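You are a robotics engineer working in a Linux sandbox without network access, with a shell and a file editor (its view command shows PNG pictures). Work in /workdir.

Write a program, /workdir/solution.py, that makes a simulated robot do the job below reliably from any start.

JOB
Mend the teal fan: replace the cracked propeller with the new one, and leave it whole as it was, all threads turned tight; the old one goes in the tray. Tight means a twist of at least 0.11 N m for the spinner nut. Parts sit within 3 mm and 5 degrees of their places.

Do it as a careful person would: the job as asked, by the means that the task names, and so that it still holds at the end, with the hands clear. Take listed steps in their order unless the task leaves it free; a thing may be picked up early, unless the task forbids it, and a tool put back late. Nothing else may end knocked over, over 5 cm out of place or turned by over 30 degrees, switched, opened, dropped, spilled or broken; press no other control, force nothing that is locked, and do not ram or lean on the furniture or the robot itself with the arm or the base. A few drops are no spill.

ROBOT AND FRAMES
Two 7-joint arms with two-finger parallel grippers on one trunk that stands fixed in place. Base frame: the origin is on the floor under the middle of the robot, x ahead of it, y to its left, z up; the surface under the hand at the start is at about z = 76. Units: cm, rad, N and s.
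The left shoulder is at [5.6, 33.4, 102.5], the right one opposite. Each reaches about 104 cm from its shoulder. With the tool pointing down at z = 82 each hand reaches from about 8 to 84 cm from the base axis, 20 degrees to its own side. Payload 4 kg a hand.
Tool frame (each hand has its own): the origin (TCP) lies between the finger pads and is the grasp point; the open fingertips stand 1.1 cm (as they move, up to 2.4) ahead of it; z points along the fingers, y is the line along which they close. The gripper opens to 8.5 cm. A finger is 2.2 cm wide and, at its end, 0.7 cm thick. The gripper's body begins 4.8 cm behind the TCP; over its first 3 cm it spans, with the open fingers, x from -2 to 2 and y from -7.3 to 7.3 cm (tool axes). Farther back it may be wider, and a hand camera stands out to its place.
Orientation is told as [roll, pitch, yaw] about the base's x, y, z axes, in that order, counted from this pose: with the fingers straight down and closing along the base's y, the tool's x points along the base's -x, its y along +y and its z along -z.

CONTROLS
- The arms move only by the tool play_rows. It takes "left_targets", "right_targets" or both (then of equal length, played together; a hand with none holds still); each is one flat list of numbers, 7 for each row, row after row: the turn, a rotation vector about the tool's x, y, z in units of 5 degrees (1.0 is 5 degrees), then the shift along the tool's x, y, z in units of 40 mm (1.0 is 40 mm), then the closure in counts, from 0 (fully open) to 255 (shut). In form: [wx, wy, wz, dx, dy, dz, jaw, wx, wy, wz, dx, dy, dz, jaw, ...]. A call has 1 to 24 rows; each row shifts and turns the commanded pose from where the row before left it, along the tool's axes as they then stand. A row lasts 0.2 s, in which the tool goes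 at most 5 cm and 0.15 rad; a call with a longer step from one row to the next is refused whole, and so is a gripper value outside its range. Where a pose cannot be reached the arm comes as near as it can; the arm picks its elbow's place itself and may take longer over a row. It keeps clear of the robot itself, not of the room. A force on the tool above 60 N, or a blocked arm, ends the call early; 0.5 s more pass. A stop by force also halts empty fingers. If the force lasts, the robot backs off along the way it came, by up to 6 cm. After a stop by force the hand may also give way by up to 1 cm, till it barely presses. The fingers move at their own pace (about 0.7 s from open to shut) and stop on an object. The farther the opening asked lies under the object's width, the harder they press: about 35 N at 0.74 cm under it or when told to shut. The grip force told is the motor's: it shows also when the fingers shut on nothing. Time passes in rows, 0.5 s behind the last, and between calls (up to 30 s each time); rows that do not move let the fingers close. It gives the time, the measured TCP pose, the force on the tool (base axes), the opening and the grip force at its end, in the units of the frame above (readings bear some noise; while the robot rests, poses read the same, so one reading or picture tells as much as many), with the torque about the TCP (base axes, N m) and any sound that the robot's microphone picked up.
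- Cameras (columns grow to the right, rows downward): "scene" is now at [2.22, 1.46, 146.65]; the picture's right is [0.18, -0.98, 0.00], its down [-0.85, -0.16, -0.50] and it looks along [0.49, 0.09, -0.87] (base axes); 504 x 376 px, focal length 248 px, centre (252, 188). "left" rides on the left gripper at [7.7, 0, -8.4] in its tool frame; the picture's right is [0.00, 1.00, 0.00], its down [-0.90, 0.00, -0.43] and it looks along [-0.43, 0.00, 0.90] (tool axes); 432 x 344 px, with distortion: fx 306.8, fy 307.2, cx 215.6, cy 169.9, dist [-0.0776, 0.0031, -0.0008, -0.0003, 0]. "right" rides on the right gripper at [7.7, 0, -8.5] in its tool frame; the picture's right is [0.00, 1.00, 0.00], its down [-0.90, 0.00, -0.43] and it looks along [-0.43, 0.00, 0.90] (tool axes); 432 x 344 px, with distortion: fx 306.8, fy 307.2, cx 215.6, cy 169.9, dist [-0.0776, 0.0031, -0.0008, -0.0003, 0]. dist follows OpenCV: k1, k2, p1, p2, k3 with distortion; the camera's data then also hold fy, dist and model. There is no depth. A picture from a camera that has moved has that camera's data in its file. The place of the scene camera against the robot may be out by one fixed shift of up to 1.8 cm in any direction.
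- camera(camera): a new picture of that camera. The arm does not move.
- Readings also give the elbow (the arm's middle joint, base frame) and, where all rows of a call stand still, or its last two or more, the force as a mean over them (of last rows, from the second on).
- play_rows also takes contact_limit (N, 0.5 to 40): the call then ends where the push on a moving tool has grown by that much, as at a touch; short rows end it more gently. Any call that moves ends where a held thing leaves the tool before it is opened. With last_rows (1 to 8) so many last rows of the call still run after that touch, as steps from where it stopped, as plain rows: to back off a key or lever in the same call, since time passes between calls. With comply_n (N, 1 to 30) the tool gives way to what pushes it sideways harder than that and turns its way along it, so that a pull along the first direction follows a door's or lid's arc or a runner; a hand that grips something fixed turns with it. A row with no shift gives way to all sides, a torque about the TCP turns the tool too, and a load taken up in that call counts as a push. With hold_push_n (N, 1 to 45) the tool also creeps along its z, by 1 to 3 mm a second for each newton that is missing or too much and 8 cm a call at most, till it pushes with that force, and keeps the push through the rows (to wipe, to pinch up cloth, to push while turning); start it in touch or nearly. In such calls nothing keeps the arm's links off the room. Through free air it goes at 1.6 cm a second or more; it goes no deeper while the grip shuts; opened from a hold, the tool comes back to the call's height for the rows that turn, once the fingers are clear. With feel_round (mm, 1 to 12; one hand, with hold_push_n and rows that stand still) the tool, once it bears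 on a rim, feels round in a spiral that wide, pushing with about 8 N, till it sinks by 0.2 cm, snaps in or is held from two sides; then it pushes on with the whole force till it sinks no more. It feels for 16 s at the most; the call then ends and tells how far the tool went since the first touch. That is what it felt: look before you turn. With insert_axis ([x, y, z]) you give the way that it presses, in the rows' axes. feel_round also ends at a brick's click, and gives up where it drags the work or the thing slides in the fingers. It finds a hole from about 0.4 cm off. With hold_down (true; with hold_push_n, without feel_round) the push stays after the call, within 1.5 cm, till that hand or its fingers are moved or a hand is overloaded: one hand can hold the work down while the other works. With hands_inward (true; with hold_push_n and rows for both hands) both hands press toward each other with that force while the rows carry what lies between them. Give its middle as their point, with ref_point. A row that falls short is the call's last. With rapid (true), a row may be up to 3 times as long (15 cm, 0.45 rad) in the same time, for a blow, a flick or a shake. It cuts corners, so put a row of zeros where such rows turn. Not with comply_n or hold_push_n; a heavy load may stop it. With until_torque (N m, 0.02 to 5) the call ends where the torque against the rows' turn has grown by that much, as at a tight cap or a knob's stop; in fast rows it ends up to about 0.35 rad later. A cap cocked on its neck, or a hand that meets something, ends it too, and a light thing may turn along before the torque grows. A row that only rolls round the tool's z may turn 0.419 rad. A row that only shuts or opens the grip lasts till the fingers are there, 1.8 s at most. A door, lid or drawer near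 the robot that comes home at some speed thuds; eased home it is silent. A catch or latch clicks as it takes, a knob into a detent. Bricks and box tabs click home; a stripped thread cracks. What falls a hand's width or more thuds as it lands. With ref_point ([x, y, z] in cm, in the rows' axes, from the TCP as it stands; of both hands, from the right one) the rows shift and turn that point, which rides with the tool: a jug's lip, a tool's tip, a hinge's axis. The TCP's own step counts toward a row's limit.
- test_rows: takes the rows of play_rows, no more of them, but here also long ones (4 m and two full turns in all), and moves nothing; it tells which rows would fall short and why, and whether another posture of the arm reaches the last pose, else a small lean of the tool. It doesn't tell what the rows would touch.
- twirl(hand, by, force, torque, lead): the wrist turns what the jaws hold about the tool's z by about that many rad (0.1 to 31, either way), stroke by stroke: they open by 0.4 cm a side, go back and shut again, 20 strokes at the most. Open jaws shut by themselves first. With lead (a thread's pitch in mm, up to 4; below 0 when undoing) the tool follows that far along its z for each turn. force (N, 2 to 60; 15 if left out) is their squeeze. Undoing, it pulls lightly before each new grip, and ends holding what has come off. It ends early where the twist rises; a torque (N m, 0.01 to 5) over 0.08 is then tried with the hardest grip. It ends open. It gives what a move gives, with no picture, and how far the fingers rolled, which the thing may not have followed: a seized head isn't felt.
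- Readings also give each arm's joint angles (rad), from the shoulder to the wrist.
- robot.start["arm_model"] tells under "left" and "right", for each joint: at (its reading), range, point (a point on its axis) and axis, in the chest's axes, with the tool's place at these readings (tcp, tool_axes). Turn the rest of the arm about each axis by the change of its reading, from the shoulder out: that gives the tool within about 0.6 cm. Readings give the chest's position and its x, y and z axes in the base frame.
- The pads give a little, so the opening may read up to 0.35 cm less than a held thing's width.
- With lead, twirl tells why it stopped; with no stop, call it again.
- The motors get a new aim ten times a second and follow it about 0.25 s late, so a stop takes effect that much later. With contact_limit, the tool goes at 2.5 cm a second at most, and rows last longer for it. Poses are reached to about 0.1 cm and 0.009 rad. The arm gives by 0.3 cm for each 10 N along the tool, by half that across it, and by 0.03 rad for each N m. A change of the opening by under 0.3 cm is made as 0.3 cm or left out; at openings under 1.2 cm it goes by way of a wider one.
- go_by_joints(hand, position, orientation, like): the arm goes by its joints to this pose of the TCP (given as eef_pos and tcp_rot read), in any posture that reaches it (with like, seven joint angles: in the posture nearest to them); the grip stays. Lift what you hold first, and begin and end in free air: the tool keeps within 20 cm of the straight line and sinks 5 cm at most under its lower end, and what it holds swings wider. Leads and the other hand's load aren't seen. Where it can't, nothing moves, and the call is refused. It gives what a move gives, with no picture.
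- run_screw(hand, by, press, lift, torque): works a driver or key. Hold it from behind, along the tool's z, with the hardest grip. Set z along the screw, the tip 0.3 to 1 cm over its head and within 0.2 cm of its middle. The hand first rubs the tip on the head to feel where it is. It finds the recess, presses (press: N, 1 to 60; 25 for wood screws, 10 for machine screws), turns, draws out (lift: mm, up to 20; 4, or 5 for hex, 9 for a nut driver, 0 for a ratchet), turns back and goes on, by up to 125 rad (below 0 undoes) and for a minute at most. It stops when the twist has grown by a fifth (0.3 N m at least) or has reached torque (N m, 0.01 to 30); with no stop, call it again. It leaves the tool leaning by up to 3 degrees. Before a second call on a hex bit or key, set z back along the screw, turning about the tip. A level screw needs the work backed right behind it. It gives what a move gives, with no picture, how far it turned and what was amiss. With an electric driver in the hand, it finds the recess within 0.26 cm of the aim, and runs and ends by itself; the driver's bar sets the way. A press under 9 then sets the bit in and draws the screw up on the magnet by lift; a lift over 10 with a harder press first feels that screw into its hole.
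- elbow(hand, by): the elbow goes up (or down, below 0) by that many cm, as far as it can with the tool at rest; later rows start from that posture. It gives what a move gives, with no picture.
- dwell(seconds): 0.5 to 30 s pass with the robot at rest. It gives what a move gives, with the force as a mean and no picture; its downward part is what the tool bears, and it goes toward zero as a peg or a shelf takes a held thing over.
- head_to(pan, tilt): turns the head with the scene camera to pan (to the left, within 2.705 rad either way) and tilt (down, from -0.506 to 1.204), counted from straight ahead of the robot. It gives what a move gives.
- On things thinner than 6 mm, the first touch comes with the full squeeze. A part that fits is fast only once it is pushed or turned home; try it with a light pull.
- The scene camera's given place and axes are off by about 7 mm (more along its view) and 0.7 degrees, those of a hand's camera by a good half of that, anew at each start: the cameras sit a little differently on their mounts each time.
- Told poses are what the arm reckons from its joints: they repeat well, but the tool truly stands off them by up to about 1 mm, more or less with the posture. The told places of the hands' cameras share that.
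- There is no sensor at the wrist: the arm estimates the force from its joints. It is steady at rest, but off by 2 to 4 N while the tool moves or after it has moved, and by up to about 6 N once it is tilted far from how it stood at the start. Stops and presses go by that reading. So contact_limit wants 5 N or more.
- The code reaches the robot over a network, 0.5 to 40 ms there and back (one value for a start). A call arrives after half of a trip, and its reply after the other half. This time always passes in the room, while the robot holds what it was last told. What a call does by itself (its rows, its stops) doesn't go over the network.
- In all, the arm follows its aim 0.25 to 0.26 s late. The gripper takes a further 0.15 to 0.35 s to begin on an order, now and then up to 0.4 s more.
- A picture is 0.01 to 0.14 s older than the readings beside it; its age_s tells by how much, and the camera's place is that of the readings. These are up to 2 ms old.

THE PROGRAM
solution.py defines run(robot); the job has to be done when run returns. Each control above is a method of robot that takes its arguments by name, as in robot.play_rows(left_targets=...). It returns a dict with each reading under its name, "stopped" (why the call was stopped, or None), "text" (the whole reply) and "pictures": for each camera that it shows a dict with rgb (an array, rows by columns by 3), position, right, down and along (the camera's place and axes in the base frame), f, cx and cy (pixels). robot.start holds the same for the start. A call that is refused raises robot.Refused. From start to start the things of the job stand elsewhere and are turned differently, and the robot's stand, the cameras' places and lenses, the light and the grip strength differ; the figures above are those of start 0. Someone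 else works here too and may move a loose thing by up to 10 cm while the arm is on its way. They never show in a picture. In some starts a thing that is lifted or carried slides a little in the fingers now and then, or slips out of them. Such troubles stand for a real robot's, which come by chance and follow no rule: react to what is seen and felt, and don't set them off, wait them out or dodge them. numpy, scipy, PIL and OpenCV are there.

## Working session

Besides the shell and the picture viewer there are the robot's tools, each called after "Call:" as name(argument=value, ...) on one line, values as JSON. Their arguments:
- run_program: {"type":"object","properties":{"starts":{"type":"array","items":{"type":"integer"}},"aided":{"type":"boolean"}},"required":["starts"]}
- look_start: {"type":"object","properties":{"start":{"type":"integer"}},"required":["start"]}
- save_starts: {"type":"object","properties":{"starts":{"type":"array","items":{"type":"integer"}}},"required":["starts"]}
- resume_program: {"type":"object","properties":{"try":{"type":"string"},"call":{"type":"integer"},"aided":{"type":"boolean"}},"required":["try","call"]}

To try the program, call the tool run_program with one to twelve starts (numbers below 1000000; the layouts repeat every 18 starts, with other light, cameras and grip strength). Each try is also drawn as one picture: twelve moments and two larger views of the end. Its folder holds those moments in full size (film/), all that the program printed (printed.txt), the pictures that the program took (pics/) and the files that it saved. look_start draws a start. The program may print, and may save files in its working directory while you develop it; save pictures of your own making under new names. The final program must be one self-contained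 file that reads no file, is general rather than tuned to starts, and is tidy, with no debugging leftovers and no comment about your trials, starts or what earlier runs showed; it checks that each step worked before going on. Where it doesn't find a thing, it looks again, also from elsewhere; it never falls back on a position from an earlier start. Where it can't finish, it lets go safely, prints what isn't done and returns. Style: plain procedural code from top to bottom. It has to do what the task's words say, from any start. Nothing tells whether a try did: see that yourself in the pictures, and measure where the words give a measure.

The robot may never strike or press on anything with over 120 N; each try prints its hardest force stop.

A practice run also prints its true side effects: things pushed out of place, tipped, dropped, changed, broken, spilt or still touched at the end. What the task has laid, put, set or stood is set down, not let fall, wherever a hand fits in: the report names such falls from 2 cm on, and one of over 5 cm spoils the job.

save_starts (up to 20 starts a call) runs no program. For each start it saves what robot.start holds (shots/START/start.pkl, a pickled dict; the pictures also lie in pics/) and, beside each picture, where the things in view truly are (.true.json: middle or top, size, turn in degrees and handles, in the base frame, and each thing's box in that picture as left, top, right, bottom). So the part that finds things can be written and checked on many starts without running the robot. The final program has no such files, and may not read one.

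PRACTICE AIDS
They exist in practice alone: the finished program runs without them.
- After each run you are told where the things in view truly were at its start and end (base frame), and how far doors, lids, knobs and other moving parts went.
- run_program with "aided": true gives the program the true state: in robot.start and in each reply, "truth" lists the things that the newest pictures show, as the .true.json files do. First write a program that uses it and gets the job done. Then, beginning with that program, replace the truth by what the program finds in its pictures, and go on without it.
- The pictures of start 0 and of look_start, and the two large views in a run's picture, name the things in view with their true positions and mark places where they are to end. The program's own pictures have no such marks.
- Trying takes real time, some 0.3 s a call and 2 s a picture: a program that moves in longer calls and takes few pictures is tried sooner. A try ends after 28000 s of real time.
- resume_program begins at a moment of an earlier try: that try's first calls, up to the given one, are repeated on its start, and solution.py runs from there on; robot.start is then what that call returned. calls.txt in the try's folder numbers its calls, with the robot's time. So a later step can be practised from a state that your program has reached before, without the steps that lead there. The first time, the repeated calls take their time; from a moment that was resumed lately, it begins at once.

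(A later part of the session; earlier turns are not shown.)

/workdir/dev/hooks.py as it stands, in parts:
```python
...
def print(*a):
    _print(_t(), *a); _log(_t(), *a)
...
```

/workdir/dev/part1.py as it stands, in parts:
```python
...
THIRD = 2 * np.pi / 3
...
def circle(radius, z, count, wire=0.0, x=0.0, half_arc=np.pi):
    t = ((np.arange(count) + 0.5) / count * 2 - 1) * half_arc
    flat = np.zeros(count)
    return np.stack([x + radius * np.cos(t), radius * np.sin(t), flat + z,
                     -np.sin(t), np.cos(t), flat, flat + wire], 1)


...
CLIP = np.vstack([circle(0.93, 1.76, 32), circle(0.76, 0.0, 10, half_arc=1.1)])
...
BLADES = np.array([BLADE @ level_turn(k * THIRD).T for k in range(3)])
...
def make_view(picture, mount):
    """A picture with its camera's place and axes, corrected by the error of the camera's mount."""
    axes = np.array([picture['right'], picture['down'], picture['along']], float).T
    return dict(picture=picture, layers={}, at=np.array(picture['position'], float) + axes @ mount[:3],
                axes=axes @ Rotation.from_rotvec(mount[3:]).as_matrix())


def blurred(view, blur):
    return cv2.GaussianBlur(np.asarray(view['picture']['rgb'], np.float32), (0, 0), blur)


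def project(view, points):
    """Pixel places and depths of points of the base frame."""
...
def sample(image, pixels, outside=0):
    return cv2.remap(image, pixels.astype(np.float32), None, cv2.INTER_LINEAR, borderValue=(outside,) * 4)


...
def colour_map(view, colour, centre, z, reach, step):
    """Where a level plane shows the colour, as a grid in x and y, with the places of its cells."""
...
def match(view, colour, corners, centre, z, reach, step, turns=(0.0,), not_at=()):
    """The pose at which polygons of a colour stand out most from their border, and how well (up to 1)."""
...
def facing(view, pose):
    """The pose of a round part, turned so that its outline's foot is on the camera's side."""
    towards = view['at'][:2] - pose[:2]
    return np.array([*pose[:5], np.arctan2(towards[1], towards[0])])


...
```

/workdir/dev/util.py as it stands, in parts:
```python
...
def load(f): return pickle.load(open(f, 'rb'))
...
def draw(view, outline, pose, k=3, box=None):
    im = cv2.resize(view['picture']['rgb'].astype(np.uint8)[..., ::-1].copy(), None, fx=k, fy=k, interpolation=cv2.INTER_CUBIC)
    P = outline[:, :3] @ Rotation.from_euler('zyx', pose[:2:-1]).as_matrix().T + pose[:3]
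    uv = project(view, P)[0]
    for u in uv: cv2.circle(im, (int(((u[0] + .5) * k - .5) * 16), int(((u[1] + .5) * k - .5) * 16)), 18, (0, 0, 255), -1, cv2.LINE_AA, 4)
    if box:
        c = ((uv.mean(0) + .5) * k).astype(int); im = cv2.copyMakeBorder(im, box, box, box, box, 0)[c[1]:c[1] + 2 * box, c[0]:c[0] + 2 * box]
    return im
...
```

```bash
cd /workdir; cat dev/arm.py; cat dev/util.py; ls runs | tail -20; cat dev/t16.py; cat dev/x2.py
```

```text
from util import *
M=load('../shots/0/start.pkl')['arm_model']
def fk(hand,q):
    m=M[hand]; R=np.eye(3); t=np.zeros(3); el=None
    for i in range(7):
        a=np.array(m['axis'][i]); a/=np.linalg.norm(a); p=np.array(m['point'][i])
        if i==3: el=R@p+t
        Ri=Rotation.from_rotvec(a*(q[i]-m['at'][i])).as_matrix()
        t=R@(p-Ri@p)+t; R=R@Ri
    return R@np.array(m['tcp'])+t+[0,0,102.47],R@np.array(m['tool_axes']).T,el+[0,0,102.47]
def ik(hand,pose,like):
    A=tool_axes(pose); lo,hi=np.array(M[hand]['range']).T
    def f(q):
        p,R,_=fk(hand,q); return np.r_[(p-pose[:3]),30*Rotation.from_matrix(R@A.T).as_rotvec(),0.05*(q-like)]
    r=least_squares(f,np.clip(like,lo+.01,hi-.01),bounds=(lo,hi)); return r.x,np.abs(r.fun[:6]).max()
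def sw(hand,q):
    p,R,e=fk(hand,q); w=p-31*R[:,2]-SHOULDER[hand]; e=e-SHOULDER[hand]
    o=SIDE[hand]*np.cross([0,0,1],w); o/=np.linalg.norm(o); u=SIDE[hand]*np.cross(w,o)/np.linalg.norm(w); return np.degrees(np.arctan2(e@o,e@u))
def like(hand,pose,a=0.85,j2=0.6,j3=-1.4):
    d=pose[:2]-SHOULDER[hand][:2]; az=-SIDE[hand]*np.arctan2(d[1],d[0])
    return np.array([az-a,j2,j3,1.5,0.6,1.5,-SIDE[hand]*pose[5]-az+2.55])
if __name__=='__main__':
  for par in ((0.85,0.6,-1.4),(0.6,0.6,-1.1)):
    print(par)
    P=[(33.5,-21,102.5,-3.1),(26,-32,102.5,-2.0),(40,4,102.5,-2.4),(63,-3,102.5,-3.1),(34,-84,102.5,-3.1),(25,-58,102.5,-1.0),(58,-40,102.5,-2.4),(44,-45,110.5,-1.57),(35,-33,102.5,-4.3),(33,14,102.5,-0.9)]
    Q=[]
    for x,y,z,yaw in P:
        pose=upright((x,y),z,yaw); q,e=ik('right',pose,like('right',pose,*par)); Q.append(q); print((x,y,z,yaw),q,'%.2f sw %.0f'%(e,sw('right',q)))
    for i in (0,2,3):
        for j in range(len(P)):
            if i!=j:
                T=[fk('right',Q[i]+(Q[j]-Q[i])*s) for s in np.linspace(0,1,21)]
                z=np.array([t[0][2] for t in T]); tilt=max(np.degrees(np.arccos(min(1,-t[1][2,2]))) for t in T)
                a,b=np.array(P[i][:2]),np.array(P[j][:2]); n=level_turn(np.pi/2)@(b-a)/np.linalg.norm(b-a)
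                print(f'({i},{j}: {z.min()-102.5:.1f} {z.max()-102.5:.1f} t{tilt:.0f} s{max(abs((t[0][:2]-a)@n) for t in T):.0f})',end=' ')
        print()
import pickle, json, time, glob, sys
from main import *
import main
def load(f): return pickle.load(open(f, 'rb'))
def axis(truth, names=('teal fan', 'wire dome')):
    f = [t for n in names for t in truth if t['name'] == n][0]; a = np.radians(f['yaw'] + 90)
    return np.array(f['centre'][:2]) - 0.97 * heading(a), a
def hubof(truth, name):
    f = [t for t in truth if t['name'] == name][0]; a = np.radians(f['yaw'])
    return np.array(f['centre'][:2]) - level_turn(a) @ [0.97, 0.05], a
def draw(view, outline, pose, k=3, box=None):
    im = cv2.resize(view['picture']['rgb'].astype(np.uint8)[..., ::-1].copy(), None, fx=k, fy=k, interpolation=cv2.INTER_CUBIC)
    P = outline[:, :3] @ Rotation.from_euler('zyx', pose[:2:-1]).as_matrix().T + pose[:3]
    uv = project(view, P)[0]
    for u in uv: cv2.circle(im, (int(((u[0] + .5) * k - .5) * 16), int(((u[1] + .5) * k - .5) * 16)), 18, (0, 0, 255), -1, cv2.LINE_AA, 4)
    if box:
        c = ((uv.mean(0) + .5) * k).astype(int); im = cv2.copyMakeBorder(im, box, box, box, box, 0)[c[1]:c[1] + 2 * box, c[0]:c[0] + 2 * box]
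    return im
np.set_printoptions(precision=2, suppress=True, linewidth=200)
020_start4
020_start6
020_start7
020_start8
020_start9
021_start1
021_start6
021_start7
022_start11
022_start13
022_start16
022_start17
022_start23
022_start28
022_start33
022_start36
022_start38
022_start6
022_start7
022_start8
from util import *
import re
from arm import ik,sw,like
for par in ((0.85,0.6,-1.4),(0.95,0.65,-1.6)):
    print(par,[f"{r}:{sw('right',ik('right',upright((5.6+r,-33.4),z,-2.4),like('right',upright((5.6+r,-33.4),z,-2.4),*par))[0]):.0f}" for z in (102.5,110) for r in (16,20,25,30,40,50,60)])
rng=np.random.default_rng(0); out={}
for d in sorted(glob.glob('../runs/022_start*')):
    L=open(d+'/log.txt').read().split('\n')
    for l in L:
        if 'STEP' in l: step=l
        m=re.search(r'look_in_hand (\S+) score (\S+) slid (\S+) in hand \[(.*?)\] pose \[(.*?)\]',l)
        if not m or 'clip' in step: continue
        pose=np.array(m.group(5).split(),float)
        if pose[2]<94.5: continue
        kind='nut' if 'nut' in step else 'dome' if 'dome' in step else 'hub'
        D=load(f'{d}/{m.group(1)}.pkl'); v=make_view(D['pic'],D['mount']); fan=D['fan']
        a=rng.uniform(0,6.28,200); r=rng.uniform(1.5,10,200); P=np.tile(fan,(200,1)); P[:,0]+=r*np.cos(a); P[:,1]+=r*np.sin(a); P[:,5]+=rng.normal(0,0.1,200)
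        s=support([v],CAGE,P); s0=support([v],CAGE,fan)[0]
        best=scan([v],CAGE,fan,1.5,0.1,1.0)
        out.setdefault(kind,[]).append((s0,np.median(s),s.max(),apart(best,fan)))
for k,x in out.items(): print(k); print(np.array(x).T)

def _empty_seat(part):
    hand, seat = part['hand'], place_on_fan(part, 'rests')
    _log('    EMPTY SEAT', part['name'])
    pin_down(hover(hand, seat, seat[2] + KINDS[part['kind']]['grip'] + 4.5, part['yaw']), part, seat)
_set_down = set_down
def set_down(hand, place, z, on):
    part = job['held'][hand]
    _set_down(hand, place, z, on)
    if part['name'] not in ('right clip', 'left clip'): _empty_seat(part)
```

```bash
cd /workdir; cat runs/022_start8/log.txt | cut -c1-230 | head -150
```

```text
[0s #0] STEP get_bearings []
    [32s #20] calibrate left [ 0.27 -0.04  0.18] [0.19 0.11 0.08] score 0.7 fan [39.67 -0.53] -7.60 err [0.03 0.04] 0.4 tilt 0
    [61s #35] calibrate right [0.21 0.67 0.2 ] [-0.17  0.46  0.3 ] score 0.7 fan [39.61 -0.57] -7.77 err [-0.03 -0.  ] 0.2 tilt 0
    [68s #37] pin_down new propeller 016_right_find score 0.87 pose [ 40.88 -30.86  76.  ] err [-0.1  -0.01  0.  ] yawerr 0.0 tilt 0
    [74s #41] free_place dome [ 38.   -81.07]
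[74s #41] STEP take_off ['far clip']
    [81s #45] pin_down far clip 019_right_reach_for score 0.75 pose [52.21 -2.17 92.3 ] err [-0.09  0.03  0.  ] yawerr 0.0 tilt 0
    [87s #49] look_in_hand 020_right_look_in_hand score 0.68 slid 0.03 in hand [ 0.05 -0.09  2.78] pose [52.23 -2.15 92.3 ] err [-0.07  0.05 -0.  ] yawerr 0.0 tilt 0
    [91s #50] play_rows right [52.24, -2.18, 97.3] [0.002, 0.004, 3.002] w 1.88 F [1.0, -1.6, -3.0] heard: pop 
    [91s #50] free_place far clip [ 57.   -22.57]
    [96s #53] pin_down new propeller 021_right_park score 0.88 pose [ 40.77 -30.78  76.  ] err [-0.2   0.07  0.  ] yawerr 0.0 tilt 0
    [105s #56] play_rows right [56.95, -22.54, 78.74] [0.002, 0.007, 1.826] w 1.88 F [0.9, 0.2, 1.2] stopped in row 15 (right hand): touch 
    [108s #59] pin_down far clip 022_right_set_down score 0.77 pose [ 56.96 -22.6   76.  ] err [-0.04  0.    0.  ] yawerr 0.0 tilt 0
    EMPTY SEAT far clip
    [116s #64] pin_down far clip 023_right__empty_seat score 0.6 pose [52.61 -2.17 92.48] err [-4.39 20.43 16.48] yawerr 0.0 tilt 0
[116s #64] STEP take_off ['right clip']
    [122s #69] pin_down right clip 024_right_reach_for score 0.77 pose [ 31.9  -10.63  92.3 ] err [-0.1  -0.03  0.  ] yawerr 0.0 tilt 0
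    [128s #73] look_in_hand 025_right_look_in_hand score 0.59 slid 0.02 in hand [-0.02 -0.04  2.79] pose [ 31.88 -10.63  92.3 ] err [-0.12 -0.03  0.  ] yawerr 0.0 tilt 0
    [133s #74] play_rows right [31.89, -10.63, 97.31] [-0.003, 0.002, -2.23] w 1.84 F [-0.8, 1.0, -2.1] heard: pop 
    [133s #74] free_place right clip [ 53.5  -41.57]
    [137s #77] pin_down new propeller 026_right_park score 0.88 pose [ 40.88 -30.79  76.  ] err [-0.09  0.06  0.  ] yawerr 0.0 tilt 0
    [147s #80] play_rows right [53.59, -41.5, 78.71] [0.0, 0.0, -2.231] w 1.84 F [0.3, 1.0, 1.8] stopped in row 15 (right hand): touch 
    [150s #83] pin_down right clip 027_right_set_down score 0.74 pose [ 53.59 -41.5   76.  ] err [-0.11 -0.    0.  ] yawerr 0.0 tilt 0
[150s #83] STEP take_off ['left clip']
    [158s #88] pin_down left clip 028_right_reach_for score 0.73 pose [34.86 11.19 92.3 ] err [ 0.06 -0.01 -0.  ] yawerr 0.0 tilt 0
    [164s #92] look_in_hand 029_right_look_in_hand score 0.66 slid 0.04 in hand [0.01 0.   2.83] pose [34.87 11.15 92.3 ] err [-0.03 -0.05 -0.  ] yawerr 0.0 tilt 0
    [168s #93] play_rows right [34.88, 11.21, 97.35] [0.002, 0.002, -1.181] w 1.84 F [0.8, 0.3, -2.0] heard: pop 
    [168s #93] free_place left clip [ 33.   -46.07]
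    [174s #96] pin_down new propeller 030_right_park score 0.33 NONE pose [ 41.08 -31.46  76.  ] err [ 0.1  -0.61  0.  ] yawerr 0.0 tilt 0
    [184s #99] play_rows right [33.01, -46.13, 78.85] [0.0, 0.005, -1.183] w 1.84 F [2.2, 0.1, 1.1] stopped in row 14 (right hand): touch 
    [187s #102] pin_down left clip 031_right_set_down score 0.78 pose [ 32.95 -46.11  76.  ] err [-0.05 -0.01  0.  ] yawerr 0.0 tilt 0
[187s #102] STEP take_off ['dome']
    [195s #106] pin_down dome 032_right_reach_for score 0.66 pose [39.6  -0.55 91.78] err [-0.04  0.02  0.08] yawerr 0.1 tilt 0
    [201s #110] look_in_hand 033_right_look_in_hand score 0.57 slid 0.04 in hand [-0.07 -0.01  6.32] pose [39.6  -0.57 91.8 ] err [-0.04 -0.01  0.1 ] yawerr 0.2 tilt 0
    [206s #111] free_place dome [ 38.   -81.07]
    [223s #119] play_rows right [37.97, -81.19, 82.33] [-0.002, 0.012, 3.007] w 4.4 F [0.4, -0.1, 2.2] stopped in row 13 (right hand): touch 
    [226s #122] pin_down dome 035_right_set_down score 0.82 pose [ 37.98 -81.14  76.  ] err [-0.06  0.13  0.1 ] yawerr 0.1 tilt 0
    EMPTY SEAT dome
    [234s #126] pin_down dome 036_right__empty_seat score 0.15 NONE pose [39.61 -0.57 91.78] err [ 1.57 80.7  15.88] yawerr 0.2 tilt 0
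[234s #126] STEP unscrew ['spinner nut']
    [241s #130] measure_fan right 038_right_measure_fan score 0.57 fan [39.59 -0.55] -7.77 err [-0.05  0.02] 0.2 tilt 0
    [248s #134] pin_down spinner nut 039_right_reach_for score 0.7 pose [39.69 -0.48 92.2 ] err [-0.01  0.02 -0.  ] yawerr 0.0 tilt 0
    [296s #138] twirl right [39.65, -0.57, 95.29] [0.019, 0.0, -1.295] w 5.04 F [0.3, 0.5, -0.8] fingers rolled: -7.4 | strokes: 4 STOP=None
    [339s #140] twirl right [39.69, -0.56, 95.61] [0.004, -0.005, -0.18] w 5.0 F [0.4, 0.2, -0.9] fingers rolled: -7.4 | strokes: 4 STOP=None
    [379s #142] twirl right [39.7, -0.54, 95.65] [0.007, -0.002, 0.939] w 5.0 F [-0.5, -0.4, -0.5] fingers rolled: -7.4 | strokes: 3 STOP=None
    [433s #144] twirl right [39.65, -0.52, 95.83] [0.007, 0.004, -1.093] w 4.92 F [0.5, 0.7, -0.8] fingers rolled: -7.4 | strokes: 4 STOP=None
    [476s #146] twirl right [39.68, -0.55, 95.98] [0.002, 0.005, 0.019] w 4.92 F [0.2, 0.9, -1.9] fingers rolled: -7.4 | strokes: 4 STOP=None
    [498s #148] twirl right [39.66, -0.55, 96.57] [0.002, -0.005, 1.244] w 3.28 F [1.7, 2.3, -1.6] fingers rolled: -4.363 | strokes: 2 | stopped: it has come off its thread and is still held STOP=it has come off its thread and is 
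    [500s #149] free_place spinner nut [ 45.   -47.57]
    [509s #153] pin_down new propeller 040_right_park score 0.68 pose [ 40.89 -30.77  76.  ] err [-0.08  0.08  0.  ] yawerr 0.0 tilt 0
    [518s #156] play_rows right [45.07, -47.49, 79.1] [0.002, -0.004, -2.398] w 3.28 F [1.2, 0.6, 1.7] stopped in row 13 (right hand): touch 
    [521s #159] pin_down spinner nut 041_right_set_down score 0.79 pose [ 45.1  -47.42  76.  ] err [0.   0.08 0.  ] yawerr 0.0 tilt 0
    EMPTY SEAT spinner nut
    [531s #164] pin_down spinner nut 042_right__empty_seat score 0.42 NONE pose [39.59 -0.55 92.95] (no truth)
[531s #164] STEP scrap ['cracked propeller']
    [538s #168] find_tray [37.  31.5 79.4  0.   0.   0.1] true [[37.0, 31.4, 77.7]]
    [546s #172] measure_fan left 045_left_measure_fan score 0.62 fan [39.67 -0.53] -7.67 err [0.03 0.03] 0.3 tilt 0
    [554s #177] pin_down cracked propeller 046_left_reach_for score 0.68 pose [39.74 -0.54 89.22] err [ 0.05 -0.01  0.02] yawerr 2.0 tilt 0
    [561s #181] look_in_hand 047_left_look_in_hand score 0.59 slid 0.05 in hand [-0.07 -0.07  4.27] pose [39.77 -0.5  89.22] err [0.08 0.03 0.02] yawerr 2.0 tilt 0
    [578s #187] play_rows left [37.02, 31.35, 80.74] [0.0, 0.0, 2.4] w 3.76 F [0.6, 2.2, 2.1] stopped in row 13 (left hand): touch 
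    [581s #190] pin_down cracked propeller 048_left_set_down score 0.77 pose [36.96 31.43 76.4 ] err [ 0.08 -0.04  0.  ] yawerr 3.0 tilt 0
    EMPTY SEAT cracked propeller
    [588s #194] pin_down cracked propeller 049_left__empty_seat score 0.6 pose [38.43  0.6  89.22] err [  1.55 -30.86  12.82] yawerr 39.0 tilt 0
    [593s #197] find_tray [37.  31.5 79.4  0.   0.   0.1] true [[37.0, 31.4, 77.7]]
[596s #198] STEP put_on ['new propeller']
    [604s #202] measure_fan right 052_right_measure_fan score 0.72 fan [39.59 -0.55] -7.78 err [-0.05  0.02] 0.2 tilt 0
    [614s #207] pin_down new propeller 053_right_reach_for score 0.87 pose [ 40.9  -30.84  76.  ] err [-0.07  0.01  0.  ] yawerr 0.0 tilt 0
    [621s #211] look_in_hand 054_right_look_in_hand score 0.71 slid 0.06 in hand [-0.08 -0.05  4.23] pose [ 40.87 -30.78  76.  ] err [-0.11 -0.03  0.  ] yawerr 0.0 tilt 0
    [629s #216] look_in_hand 055_right_look_in_hand score 0.69 slid 0.06 in hand [-0.13 -0.01  4.23] pose [39.6 -0.6 95.7] err [-0.05 -0.07 -0.  ] yawerr 0.0 tilt 0
    [635s #218] play_rows right [39.65, -0.51, 93.41] [-0.004, 0.007, -1.944] w 3.68 F [2.2, 0.0, 1.6] stopped in row 21 (right hand): touch 
    [635s #218] lower_onto new propeller off [-0.   -0.04 -0.04]
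    [646s #225] measure_fan right 057_right_measure_fan score 0.56 fan [39.61 -0.56] -7.77 err [-0.03  0.  ] 0.2 tilt 0
    [646s #225] sits_right True new propeller score 0.76 off [-0.01  0.05 -0.01] pose [39.6  -0.52 89.21] err [-0.05  0.01  0.01] yawerr -0.1 tilt 0
[646s #225] STEP screw_on ['spinner nut']
    [653s #229] measure_fan right 059_right_measure_fan score 0.56 fan [39.61 -0.57] -7.78 err [-0.03 -0.  ] 0.2 tilt 0
    [662s #233] pin_down spinner nut 060_right_reach_for score 0.8 pose [ 45.09 -47.42  76.  ] err [-0.01  0.08  0.  ] yawerr 0.0 tilt 0
    [668s #237] look_in_hand 061_right_look_in_hand score 0.74 slid 0.08 in hand [ 0.04 -0.07  2.99] pose [ 45.12 -47.34  76.  ] err [0.02 0.16 0.  ] yawerr 0.0 tilt 0
    [677s #242] look_in_hand 062_right_look_in_hand score 0.65 slid 0.04 in hand [ 0.01 -0.04  2.99] pose [39.6  -0.62 95.6 ] err [ 0.    0.08 -0.  ] yawerr 0.0 tilt 0
    [681s #244] play_rows right [39.75, -0.5, 95.96] [0.003, 0.002, -2.402] w 3.28 F [0.5, 1.1, 1.4] stopped in row 12 (right hand): touch 
    [681s #244] lower_onto spinner nut off [0.14 0.1  0.02]
    [716s #245] twirl right [39.69, -0.55, 95.75] [0.007, 0.009, 2.773] w 4.92 F [0.6, -0.2, -0.6] fingers rolled: 7.4 | strokes: 4 STOP=None
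    [755s #247] twirl right [39.66, -0.56, 95.77] [-0.009, -0.002, 1.653] w 4.92 F [2.4, 0.2, 0.4] fingers rolled: 7.4 | strokes: 4 STOP=None
    [791s #249] twirl right [39.65, -0.56, 95.51] [0.0, 0.003, 0.532] w 4.92 F [0.6, 0.1, 0.6] fingers rolled: 7.4 | strokes: 3 STOP=None
    [838s #251] twirl right [39.68, -0.57, 95.49] [-0.007, 0.009, 2.562] w 4.92 F [-0.8, 0.0, 0.1] fingers rolled: 7.4 | strokes: 4 STOP=None
    [876s #253] twirl right [39.65, -0.53, 95.31] [-0.011, -0.004, 1.442] w 4.92 F [1.0, 0.7, 0.7] fingers rolled: 7.4 | strokes: 4 STOP=None
    [890s #255] twirl right [39.65, -0.57, 95.17] [0.002, -0.002, 0.812] w 4.92 F [0.4, 0.2, -0.4] fingers rolled: 0.367 | strokes: 2 | stopped: the twist at the wrist rose to the torque asked for STOP=the twist at the wrist rose 
    [902s #261] measure_fan right 064_right_measure_fan score 0.55 fan [39.57 -0.55] -7.75 err [-0.07 -0.09] 0.3 tilt 0
    [902s #261] sits_right True spinner nut score 0.76 off [ 0.03  0.01 -0.1 ] pose [39.6  -0.54 92.1 ] err [-0.1  -0.04 -0.1 ] yawerr 0.0 tilt 0
[902s #261] STEP put_on ['dome']
    [912s #266] measure_fan right 066_right_measure_fan score 0.55 fan [39.58 -0.56] -7.82 err [-0.06 -0.09] 0.2 tilt 0
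    [924s #272] pin_down dome 067_right_reach_for score 0.88 pose [ 37.95 -81.14  76.  ] err [-0.09  0.12  0.1 ] yawerr 0.1 tilt 0
    [931s #276] look_in_hand 068_right_look_in_hand score 0.67 slid 0.03 in hand [-0.04 -0.07  6.38] pose [ 37.95 -81.15  75.97] err [-0.09  0.11  0.07] yawerr 0.0 tilt 0
    [944s #282] look_in_hand 069_right_look_in_hand score 0.57 slid 0.11 in hand [-0.08  0.03  6.39] pose [39.49 -0.66 95.43] err [-0.05 -0.09  0.13] yawerr 0.1 tilt 0
    [950s #284] play_rows right [39.65, -0.54, 98.2] [0.002, 0.007, 3.011] w 4.4 F [1.5, 0.1, 3.9] stopped in row 19 (right hand): touch 
    [950s #284] lower_onto dome off [ 0.03 -0.02  0.03]
    [960s #290] measure_fan right 071_right_measure_fan score 0.75 fan [39.6  -0.56] -7.48 err [-0.04 -0.09] 0.5 tilt 0
    [960s #290] sits_right True dome score 0.87 off [-0.01 -0.01  0.01] pose [39.59 -0.56 91.79] err [-0.04  0.02  0.09] yawerr -0.5 tilt 0
[960s #290] STEP click_on ['far clip']
    [967s #294] measure_fan right 073_right_measure_fan score 0.75 fan [39.6  -0.56] -7.49 err [-0.04 -0.09] 0.5 tilt 0
    [976s #298] pin_down far clip 074_right_reach_for score 0.76 pose [ 56.98 -22.6   76.  ] err [-0.02  0.    0.  ] yawerr 0.0 tilt 0
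    [981s #302] look_in_hand 075_right_look_in_hand score 0.77 slid 0.02 in hand [-0.03  0.03  2.79] pose [ 56.99 -22.61  76.  ] err [-0.11 -0.01  0.  ] yawerr 0.0 tilt 1
    [991s #308] look_in_hand 076_right_look_in_hand score 0.74 slid 0.08 in hand [-0.02 -0.05  2.79] pose [52.24 -2.2  95.64] err [-0.06  0.    0.04] yawerr 0.0 tilt 1
    [991s #308] find_post [52.32 -2.22] from model [ 0.13 -0.01] score 0.77
    [995s #310] play_rows right [52.31, -2.24, 96.04] [-0.005, -0.005, 3.007] w 1.88 F [1.7, 0.0, -0.8] stopped in row 10 (right hand): touch 
    [998s #311] play_rows right [52.31, -2.25, 95.24] [-0.005, -0.005, 3.006] w 1.88 F [1.8, -0.5, 0.9] stopped in row 11 (right hand): touch 
    [998s #311] lower_onto far clip off [-0.03  0.04 -0.03]
    [1001s #312] play_rows right [52.24, -2.22, 95.11] [-0.009, 0.002, 3.007] w 1.88 F [-3.0, -0.8, 2.4] heard: snap | stopped in row 11 (right hand): touch 
[1004s #314] STEP click_on ['right clip']
    [1011s #319] measure_fan right 078_right_measure_fan score 0.7 fan [39.59 -0.59] -7.26 err [-0.05 -0.01] -0.3 tilt 0
    [1020s #323] pin_down right clip 079_right_reach_for score 0.75 pose [ 53.6  -41.51  76.  ] err [-0.1  -0.01  0.  ] yawerr 0.0 tilt 0
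    [1026s #327] look_in_hand 080_right_look_in_hand score 0.68 slid 0.05 in hand [ 0.09 -0.07  2.74] pose [ 53.57 -41.48  76.  ] err [-0.13  0.02  0.  ] yawerr 0.0 tilt 1
    [1034s #332] look_in_hand 081_right_look_in_hand score 0.73 slid 0.06 in hand [ 0.03 -0.06  2.74] pose [ 31.87 -10.78  95.63] err [-0.13 -0.08  0.03] yawerr 0.0 tilt 0
    [1034s #332] find_post [ 31.94 -10.6 ] from model [0.04 0.11] score 0.75
    [1038s #334] play_rows right [31.98, -10.66, 96.16] [0.002, -0.002, -2.229] w 1.84 F [1.0, 0.4, -0.7] stopped in row 8 (right hand): touch 
    [1040s #335] play_rows right [31.93, -10.67, 95.21] [0.002, -0.002, -2.229] w 1.84 F [0.8, -1.8, 2.1] stopped in row 10 (right hand): touch 
    [1040s #335] lower_onto right clip off [-0.04 -0.02 -0.01]
    [1042s #336] play_rows right [31.93, -10.72, 95.09] [0.002, -0.002, -2.229] w 1.84 F [0.4, -1.2, 1.3] heard: snap | stopped in row 8 (right hand): touch 
[1045s #338] STEP click_on ['left clip']
    [1054s #343] measure_fan right 083_right_measure_fan score 0.7 fan [39.61 -0.59] -7.31 err [-0.03 -0.01] -0.3 tilt 0
    [1063s #347] pin_down left clip 084_right_reach_for score 0.77 pose [ 32.96 -46.1   76.  ] err [-0.04 -0.    0.  ] yawerr 0.0 tilt 0
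    [1069s #351] look_in_hand 085_right_look_in_hand score 0.76 slid 0.06 in hand [ 0.   -0.05  2.73] pose [ 32.91 -46.14  76.  ] err [-0.09 -0.04  0.  ] yawerr 0.0 tilt 1
    [1079s #356] look_in_hand 086_right_look_in_hand score 0.76 slid 0.03 in hand [ 0.03 -0.04  2.73] pose [34.71 11.13 95.66] err [-0.09 -0.07 -0.04] yawerr 0.0 tilt 0
    [1079s #356] find_post [34.71 11.27] from model [0.   0.15] score 0.69
    [1083s #358] play_rows right [34.72, 11.26, 96.07] [0.0, 0.0, -1.187] w 1.84 F [0.7, 0.0, 2.7] stopped in row 9 (right hand): touch 
    [1086s #359] play_rows right [34.81, 11.19, 95.13] [0.005, 0.0, -1.189] w 1.84 F [0.3, -1.5, 1.1] stopped in row 13 (right hand): touch 
    [1086s #359] lower_onto left clip off [ 0.06 -0.07 -0.08]
    [1089s #360] play_rows right [34.83, 11.19, 95.02] [0.012, 0.004, -1.187] w 1.84 F [-0.1, -3.6, 3.7] heard: snap | stopped in row 11 (right hand): touch 
[1092s #362] STEP inspect []
    [1100s #367] measure_fan right 088_right_measure_fan score 0.71 fan [39.54 -0.6 ] -7.73 err [-0.1  -0.03] 0.3 tilt 0
    [1100s #367] sits_right True dome score 0.79 off [-0.01 -0.01 -0.02] pose [39.52 -0.61 91.76] err [-0.12 -0.05  0.06] yawerr 0.3 tilt 0
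[1100s #367] STEP withdraw []
[1108s #370] The fan is mended.
```

```bash
cd /workdir/dev; ls ../runs/022_start33 | grep -v pkl | tr '\n' ' '; echo; cat > t17.py <<'E'
from util import *
import re
out={}
for d in sorted(glob.glob('../runs/022_start*')):
    L=open(d+'/log.txt').read().split('\n')
    for l in L:
        m=re.search(r'pin_down (.*?) (\d\d\d_\S+) score (\S+) (NONE )?pose \[(.*?)\]',l)
        if not m: continue
        name,f,sc,none,pose=m.groups(); pose=np.array(pose.split(),float)
        if name=='dome': continue
        D=load(f'{d}/{f}.pkl'); v=make_view(D['pic'],D['mount']); v['fingers']=D['fingers']
        tag=f.split('_',2)[2]+('_fan' if pose[2]>85 else '_table')
        if 'propeller' in name:
            if none: continue
            s=match(v,'blue' if 'new' in name else 'yellow',BLADES,pose,pose[2]+1.2,0.2,0.2,np.arange(40)*THIRD/40)[1]
            out.setdefault((name,tag),[]).append(s)
        elif 'clip' in name and pose[2]>85:
            shows,pl=colour_map(v,'teal',pose,pose[2]+1.76,0.8,0.05); ins=np.linalg.norm(pl[...,:2]-pose[:2],axis=-1)<0.8
            out.setdefault(('clip',tag),[]).append(shows[ins].mean())
for k,x in sorted(out.items()): print(k,np.sort(x))
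E
python3 t17.py
```

```text
calls.txt film film.png job_0.state job_100.state job_123.state job_161.state job_217.state job_39.state job_443.state job_481.state job_510.state job_534.state job_587.state job_610.state job_615.state job_62.state job_81.state log.txt pics printed.txt solution.py 
('clip', '_empty_seat_fan') [0.   0.   0.   0.   0.   0.   0.   0.   0.   0.   0.   0.02]
('clip', 'reach_for_fan') [0. 0. 0. 0. 0. 0. 0. 0. 0. 0. 0. 0. 0. 0. 0. 0. 0. 0. 0. 0. 0. 0. 0. 0. 0. 0. 0. 0. 0. 0. 0. 0. 0. 0. 0. 0. 0.]
('cracked propeller', '_empty_seat_fan') [0.   0.   0.   0.   0.   0.   0.   0.   0.   0.02]
('cracked propeller', 'find_fan') [0.52]
('cracked propeller', 'reach_for_fan') [0.61 0.61 0.62 0.63 0.67 0.68 0.73 0.73 0.74 0.77 0.77]
('cracked propeller', 'set_down_table') [0.72 0.73 0.76 0.76 0.78 0.78 0.79 0.79 0.8  0.8 ]
('new propeller', '_empty_seat_fan') [0. 0. 0. 0. 0. 0. 0. 0. 0. 0. 0. 0. 0. 0.]
('new propeller', 'find_table') [0.75 0.78 0.8  0.81 0.81 0.82 0.83 0.83 0.83 0.83 0.84 0.84 0.84 0.86]
('new propeller', 'park_table') [0.38 0.4  0.44 0.5  0.51 0.56 0.62 0.65 0.67 0.68 0.7  0.72 0.72 0.74 0.75 0.77 0.77 0.78 0.78 0.79 0.81 0.82 0.84]
('new propeller', 'reach_for_table') [0.44 0.76 0.78 0.79 0.79 0.8  0.8  0.8  0.8  0.8  0.8  0.8  0.8  0.8  0.8  0.8  0.8  0.81 0.81 0.81 0.81 0.81 0.81 0.81 0.82 0.82 0.82 0.82 0.82]
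('new propeller', 'set_down_table') [0.76 0.76 0.76 0.76 0.77 0.77 0.77 0.77 0.77 0.77 0.78 0.79 0.8  0.8 ]
```

```bash
cd /workdir/dev; cat > t18.py <<'E'
from util import *
import re
rows={'e':[],'c':[]}
for d in sorted(glob.glob('../runs/022_start*')):
    L=open(d+'/log.txt').read().split('\n')
    for l in L:
        m=re.search(r'pin_down (far clip) (\d\d\d_\S+) score (\S+) (NONE )?pose \[(.*?)\]',l)
        if not m: continue
        name,f,sc,none,pose=m.groups(); pose=np.array(pose.split(),float)
        if pose[2]<85: continue
        D=load(f'{d}/{f}.pkl'); v=make_view(D['pic'],D['mount'])
        rows['e' if 'empty' in f else 'c'].append(draw(v,CLIP[::4],facing(v,np.r_[pose,0,0,0]),k=2,box=80))
n=8
cv2.imwrite('../v/a.png',np.vstack([np.hstack(rows[k][:n]) for k in 'ce']))
E
python3 t18.py
```

```text
(no output)
```

View /workdir/v/a.png

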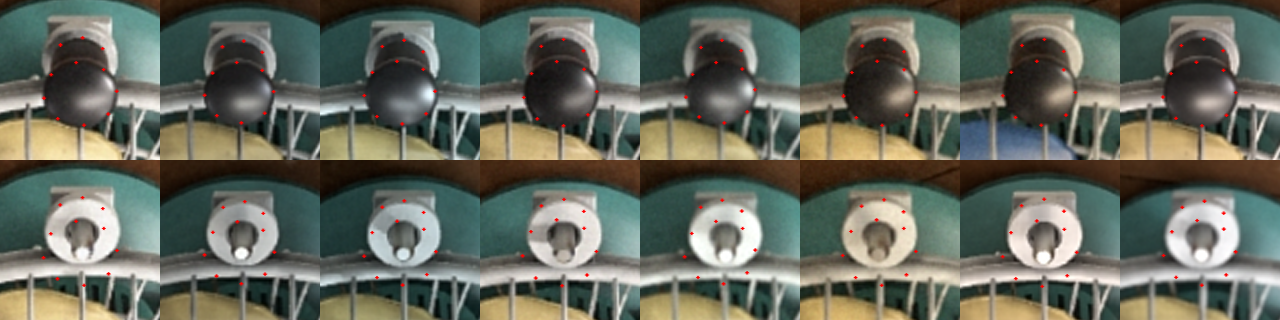

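```bash
cd /workdir/dev; cat > t18.py <<'E'
from util import *
import re
out={}
for d in sorted(glob.glob('../runs/02[02]_start*')):
    try: L=open(d+'/log.txt').read().split('\n')
    except: continue
    for l in L:
        m=re.search(r'pin_down (\w+ clip) (\d\d\d_\S+) score (\S+) (NONE )?pose \[(.*?)\]',l)
        if not m: continue
        name,f,sc,none,pose=m.groups(); pose=np.array(pose.split(),float)
        if pose[2]<85: continue
        D=load(f'{d}/{f}.pkl'); v=make_view(D['pic'],D['mount'])
        px=project(v,(circle(0.7,1.76,32)[:,:3]+pose)[None])[0]; a=np.median(sample(blurred(v,0.8),px).max(-1))
        px=project(v,(circle(0.55,0.3,12,half_arc=1.0)[:,:3]@Rotation.from_euler('z',facing(v,np.r_[pose,0,0,0])[5]).as_matrix().T+pose)[None])[0]; b=np.median(sample(blurred(v,0.8),px).max(-1))
        out.setdefault('e' if 'empty' in f else 'c',[]).append((a,b))
for k,x in out.items(): print(k,np.sort(np.array(x).T).astype(int))
E
python3 t18.py; grep -h -i -A3 "side eff\|dropped\|fell\|slip" ../runs/022_start33/printed.txt | head -20
```

```text
c [[32 40 40 43 44 45 46 48 48 48 49 52 53 54 54 55 55 55 56 57 58 58 58 59 59 66 67 71 71 71 73 73 79 80 80 86 92]
 [32 34 35 37 37 37 37 38 38 39 39 40 40 41 41 41 42 42 42 43 43 44 45 45 46 47 47 48 48 48 49 55 57 58 59 61 65]]
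e [[132 136 148 160 165 171 177 182 183 189 211 211]
 [152 181 203 210 212 213 215 222 227 246 253 254]]
[563s #179] Setback: the cracked propeller has slipped out of the fingers
[664s #235] Setback: the fan isn't where it was
[724s #264] Setback: the new propeller has slipped out of the fingers
[764s #284] Setback: the new propeller has slid in the fingers
[824s #314] Setback: the fan isn't where it was
[885s #344] Setback: the fan isn't where it was
```

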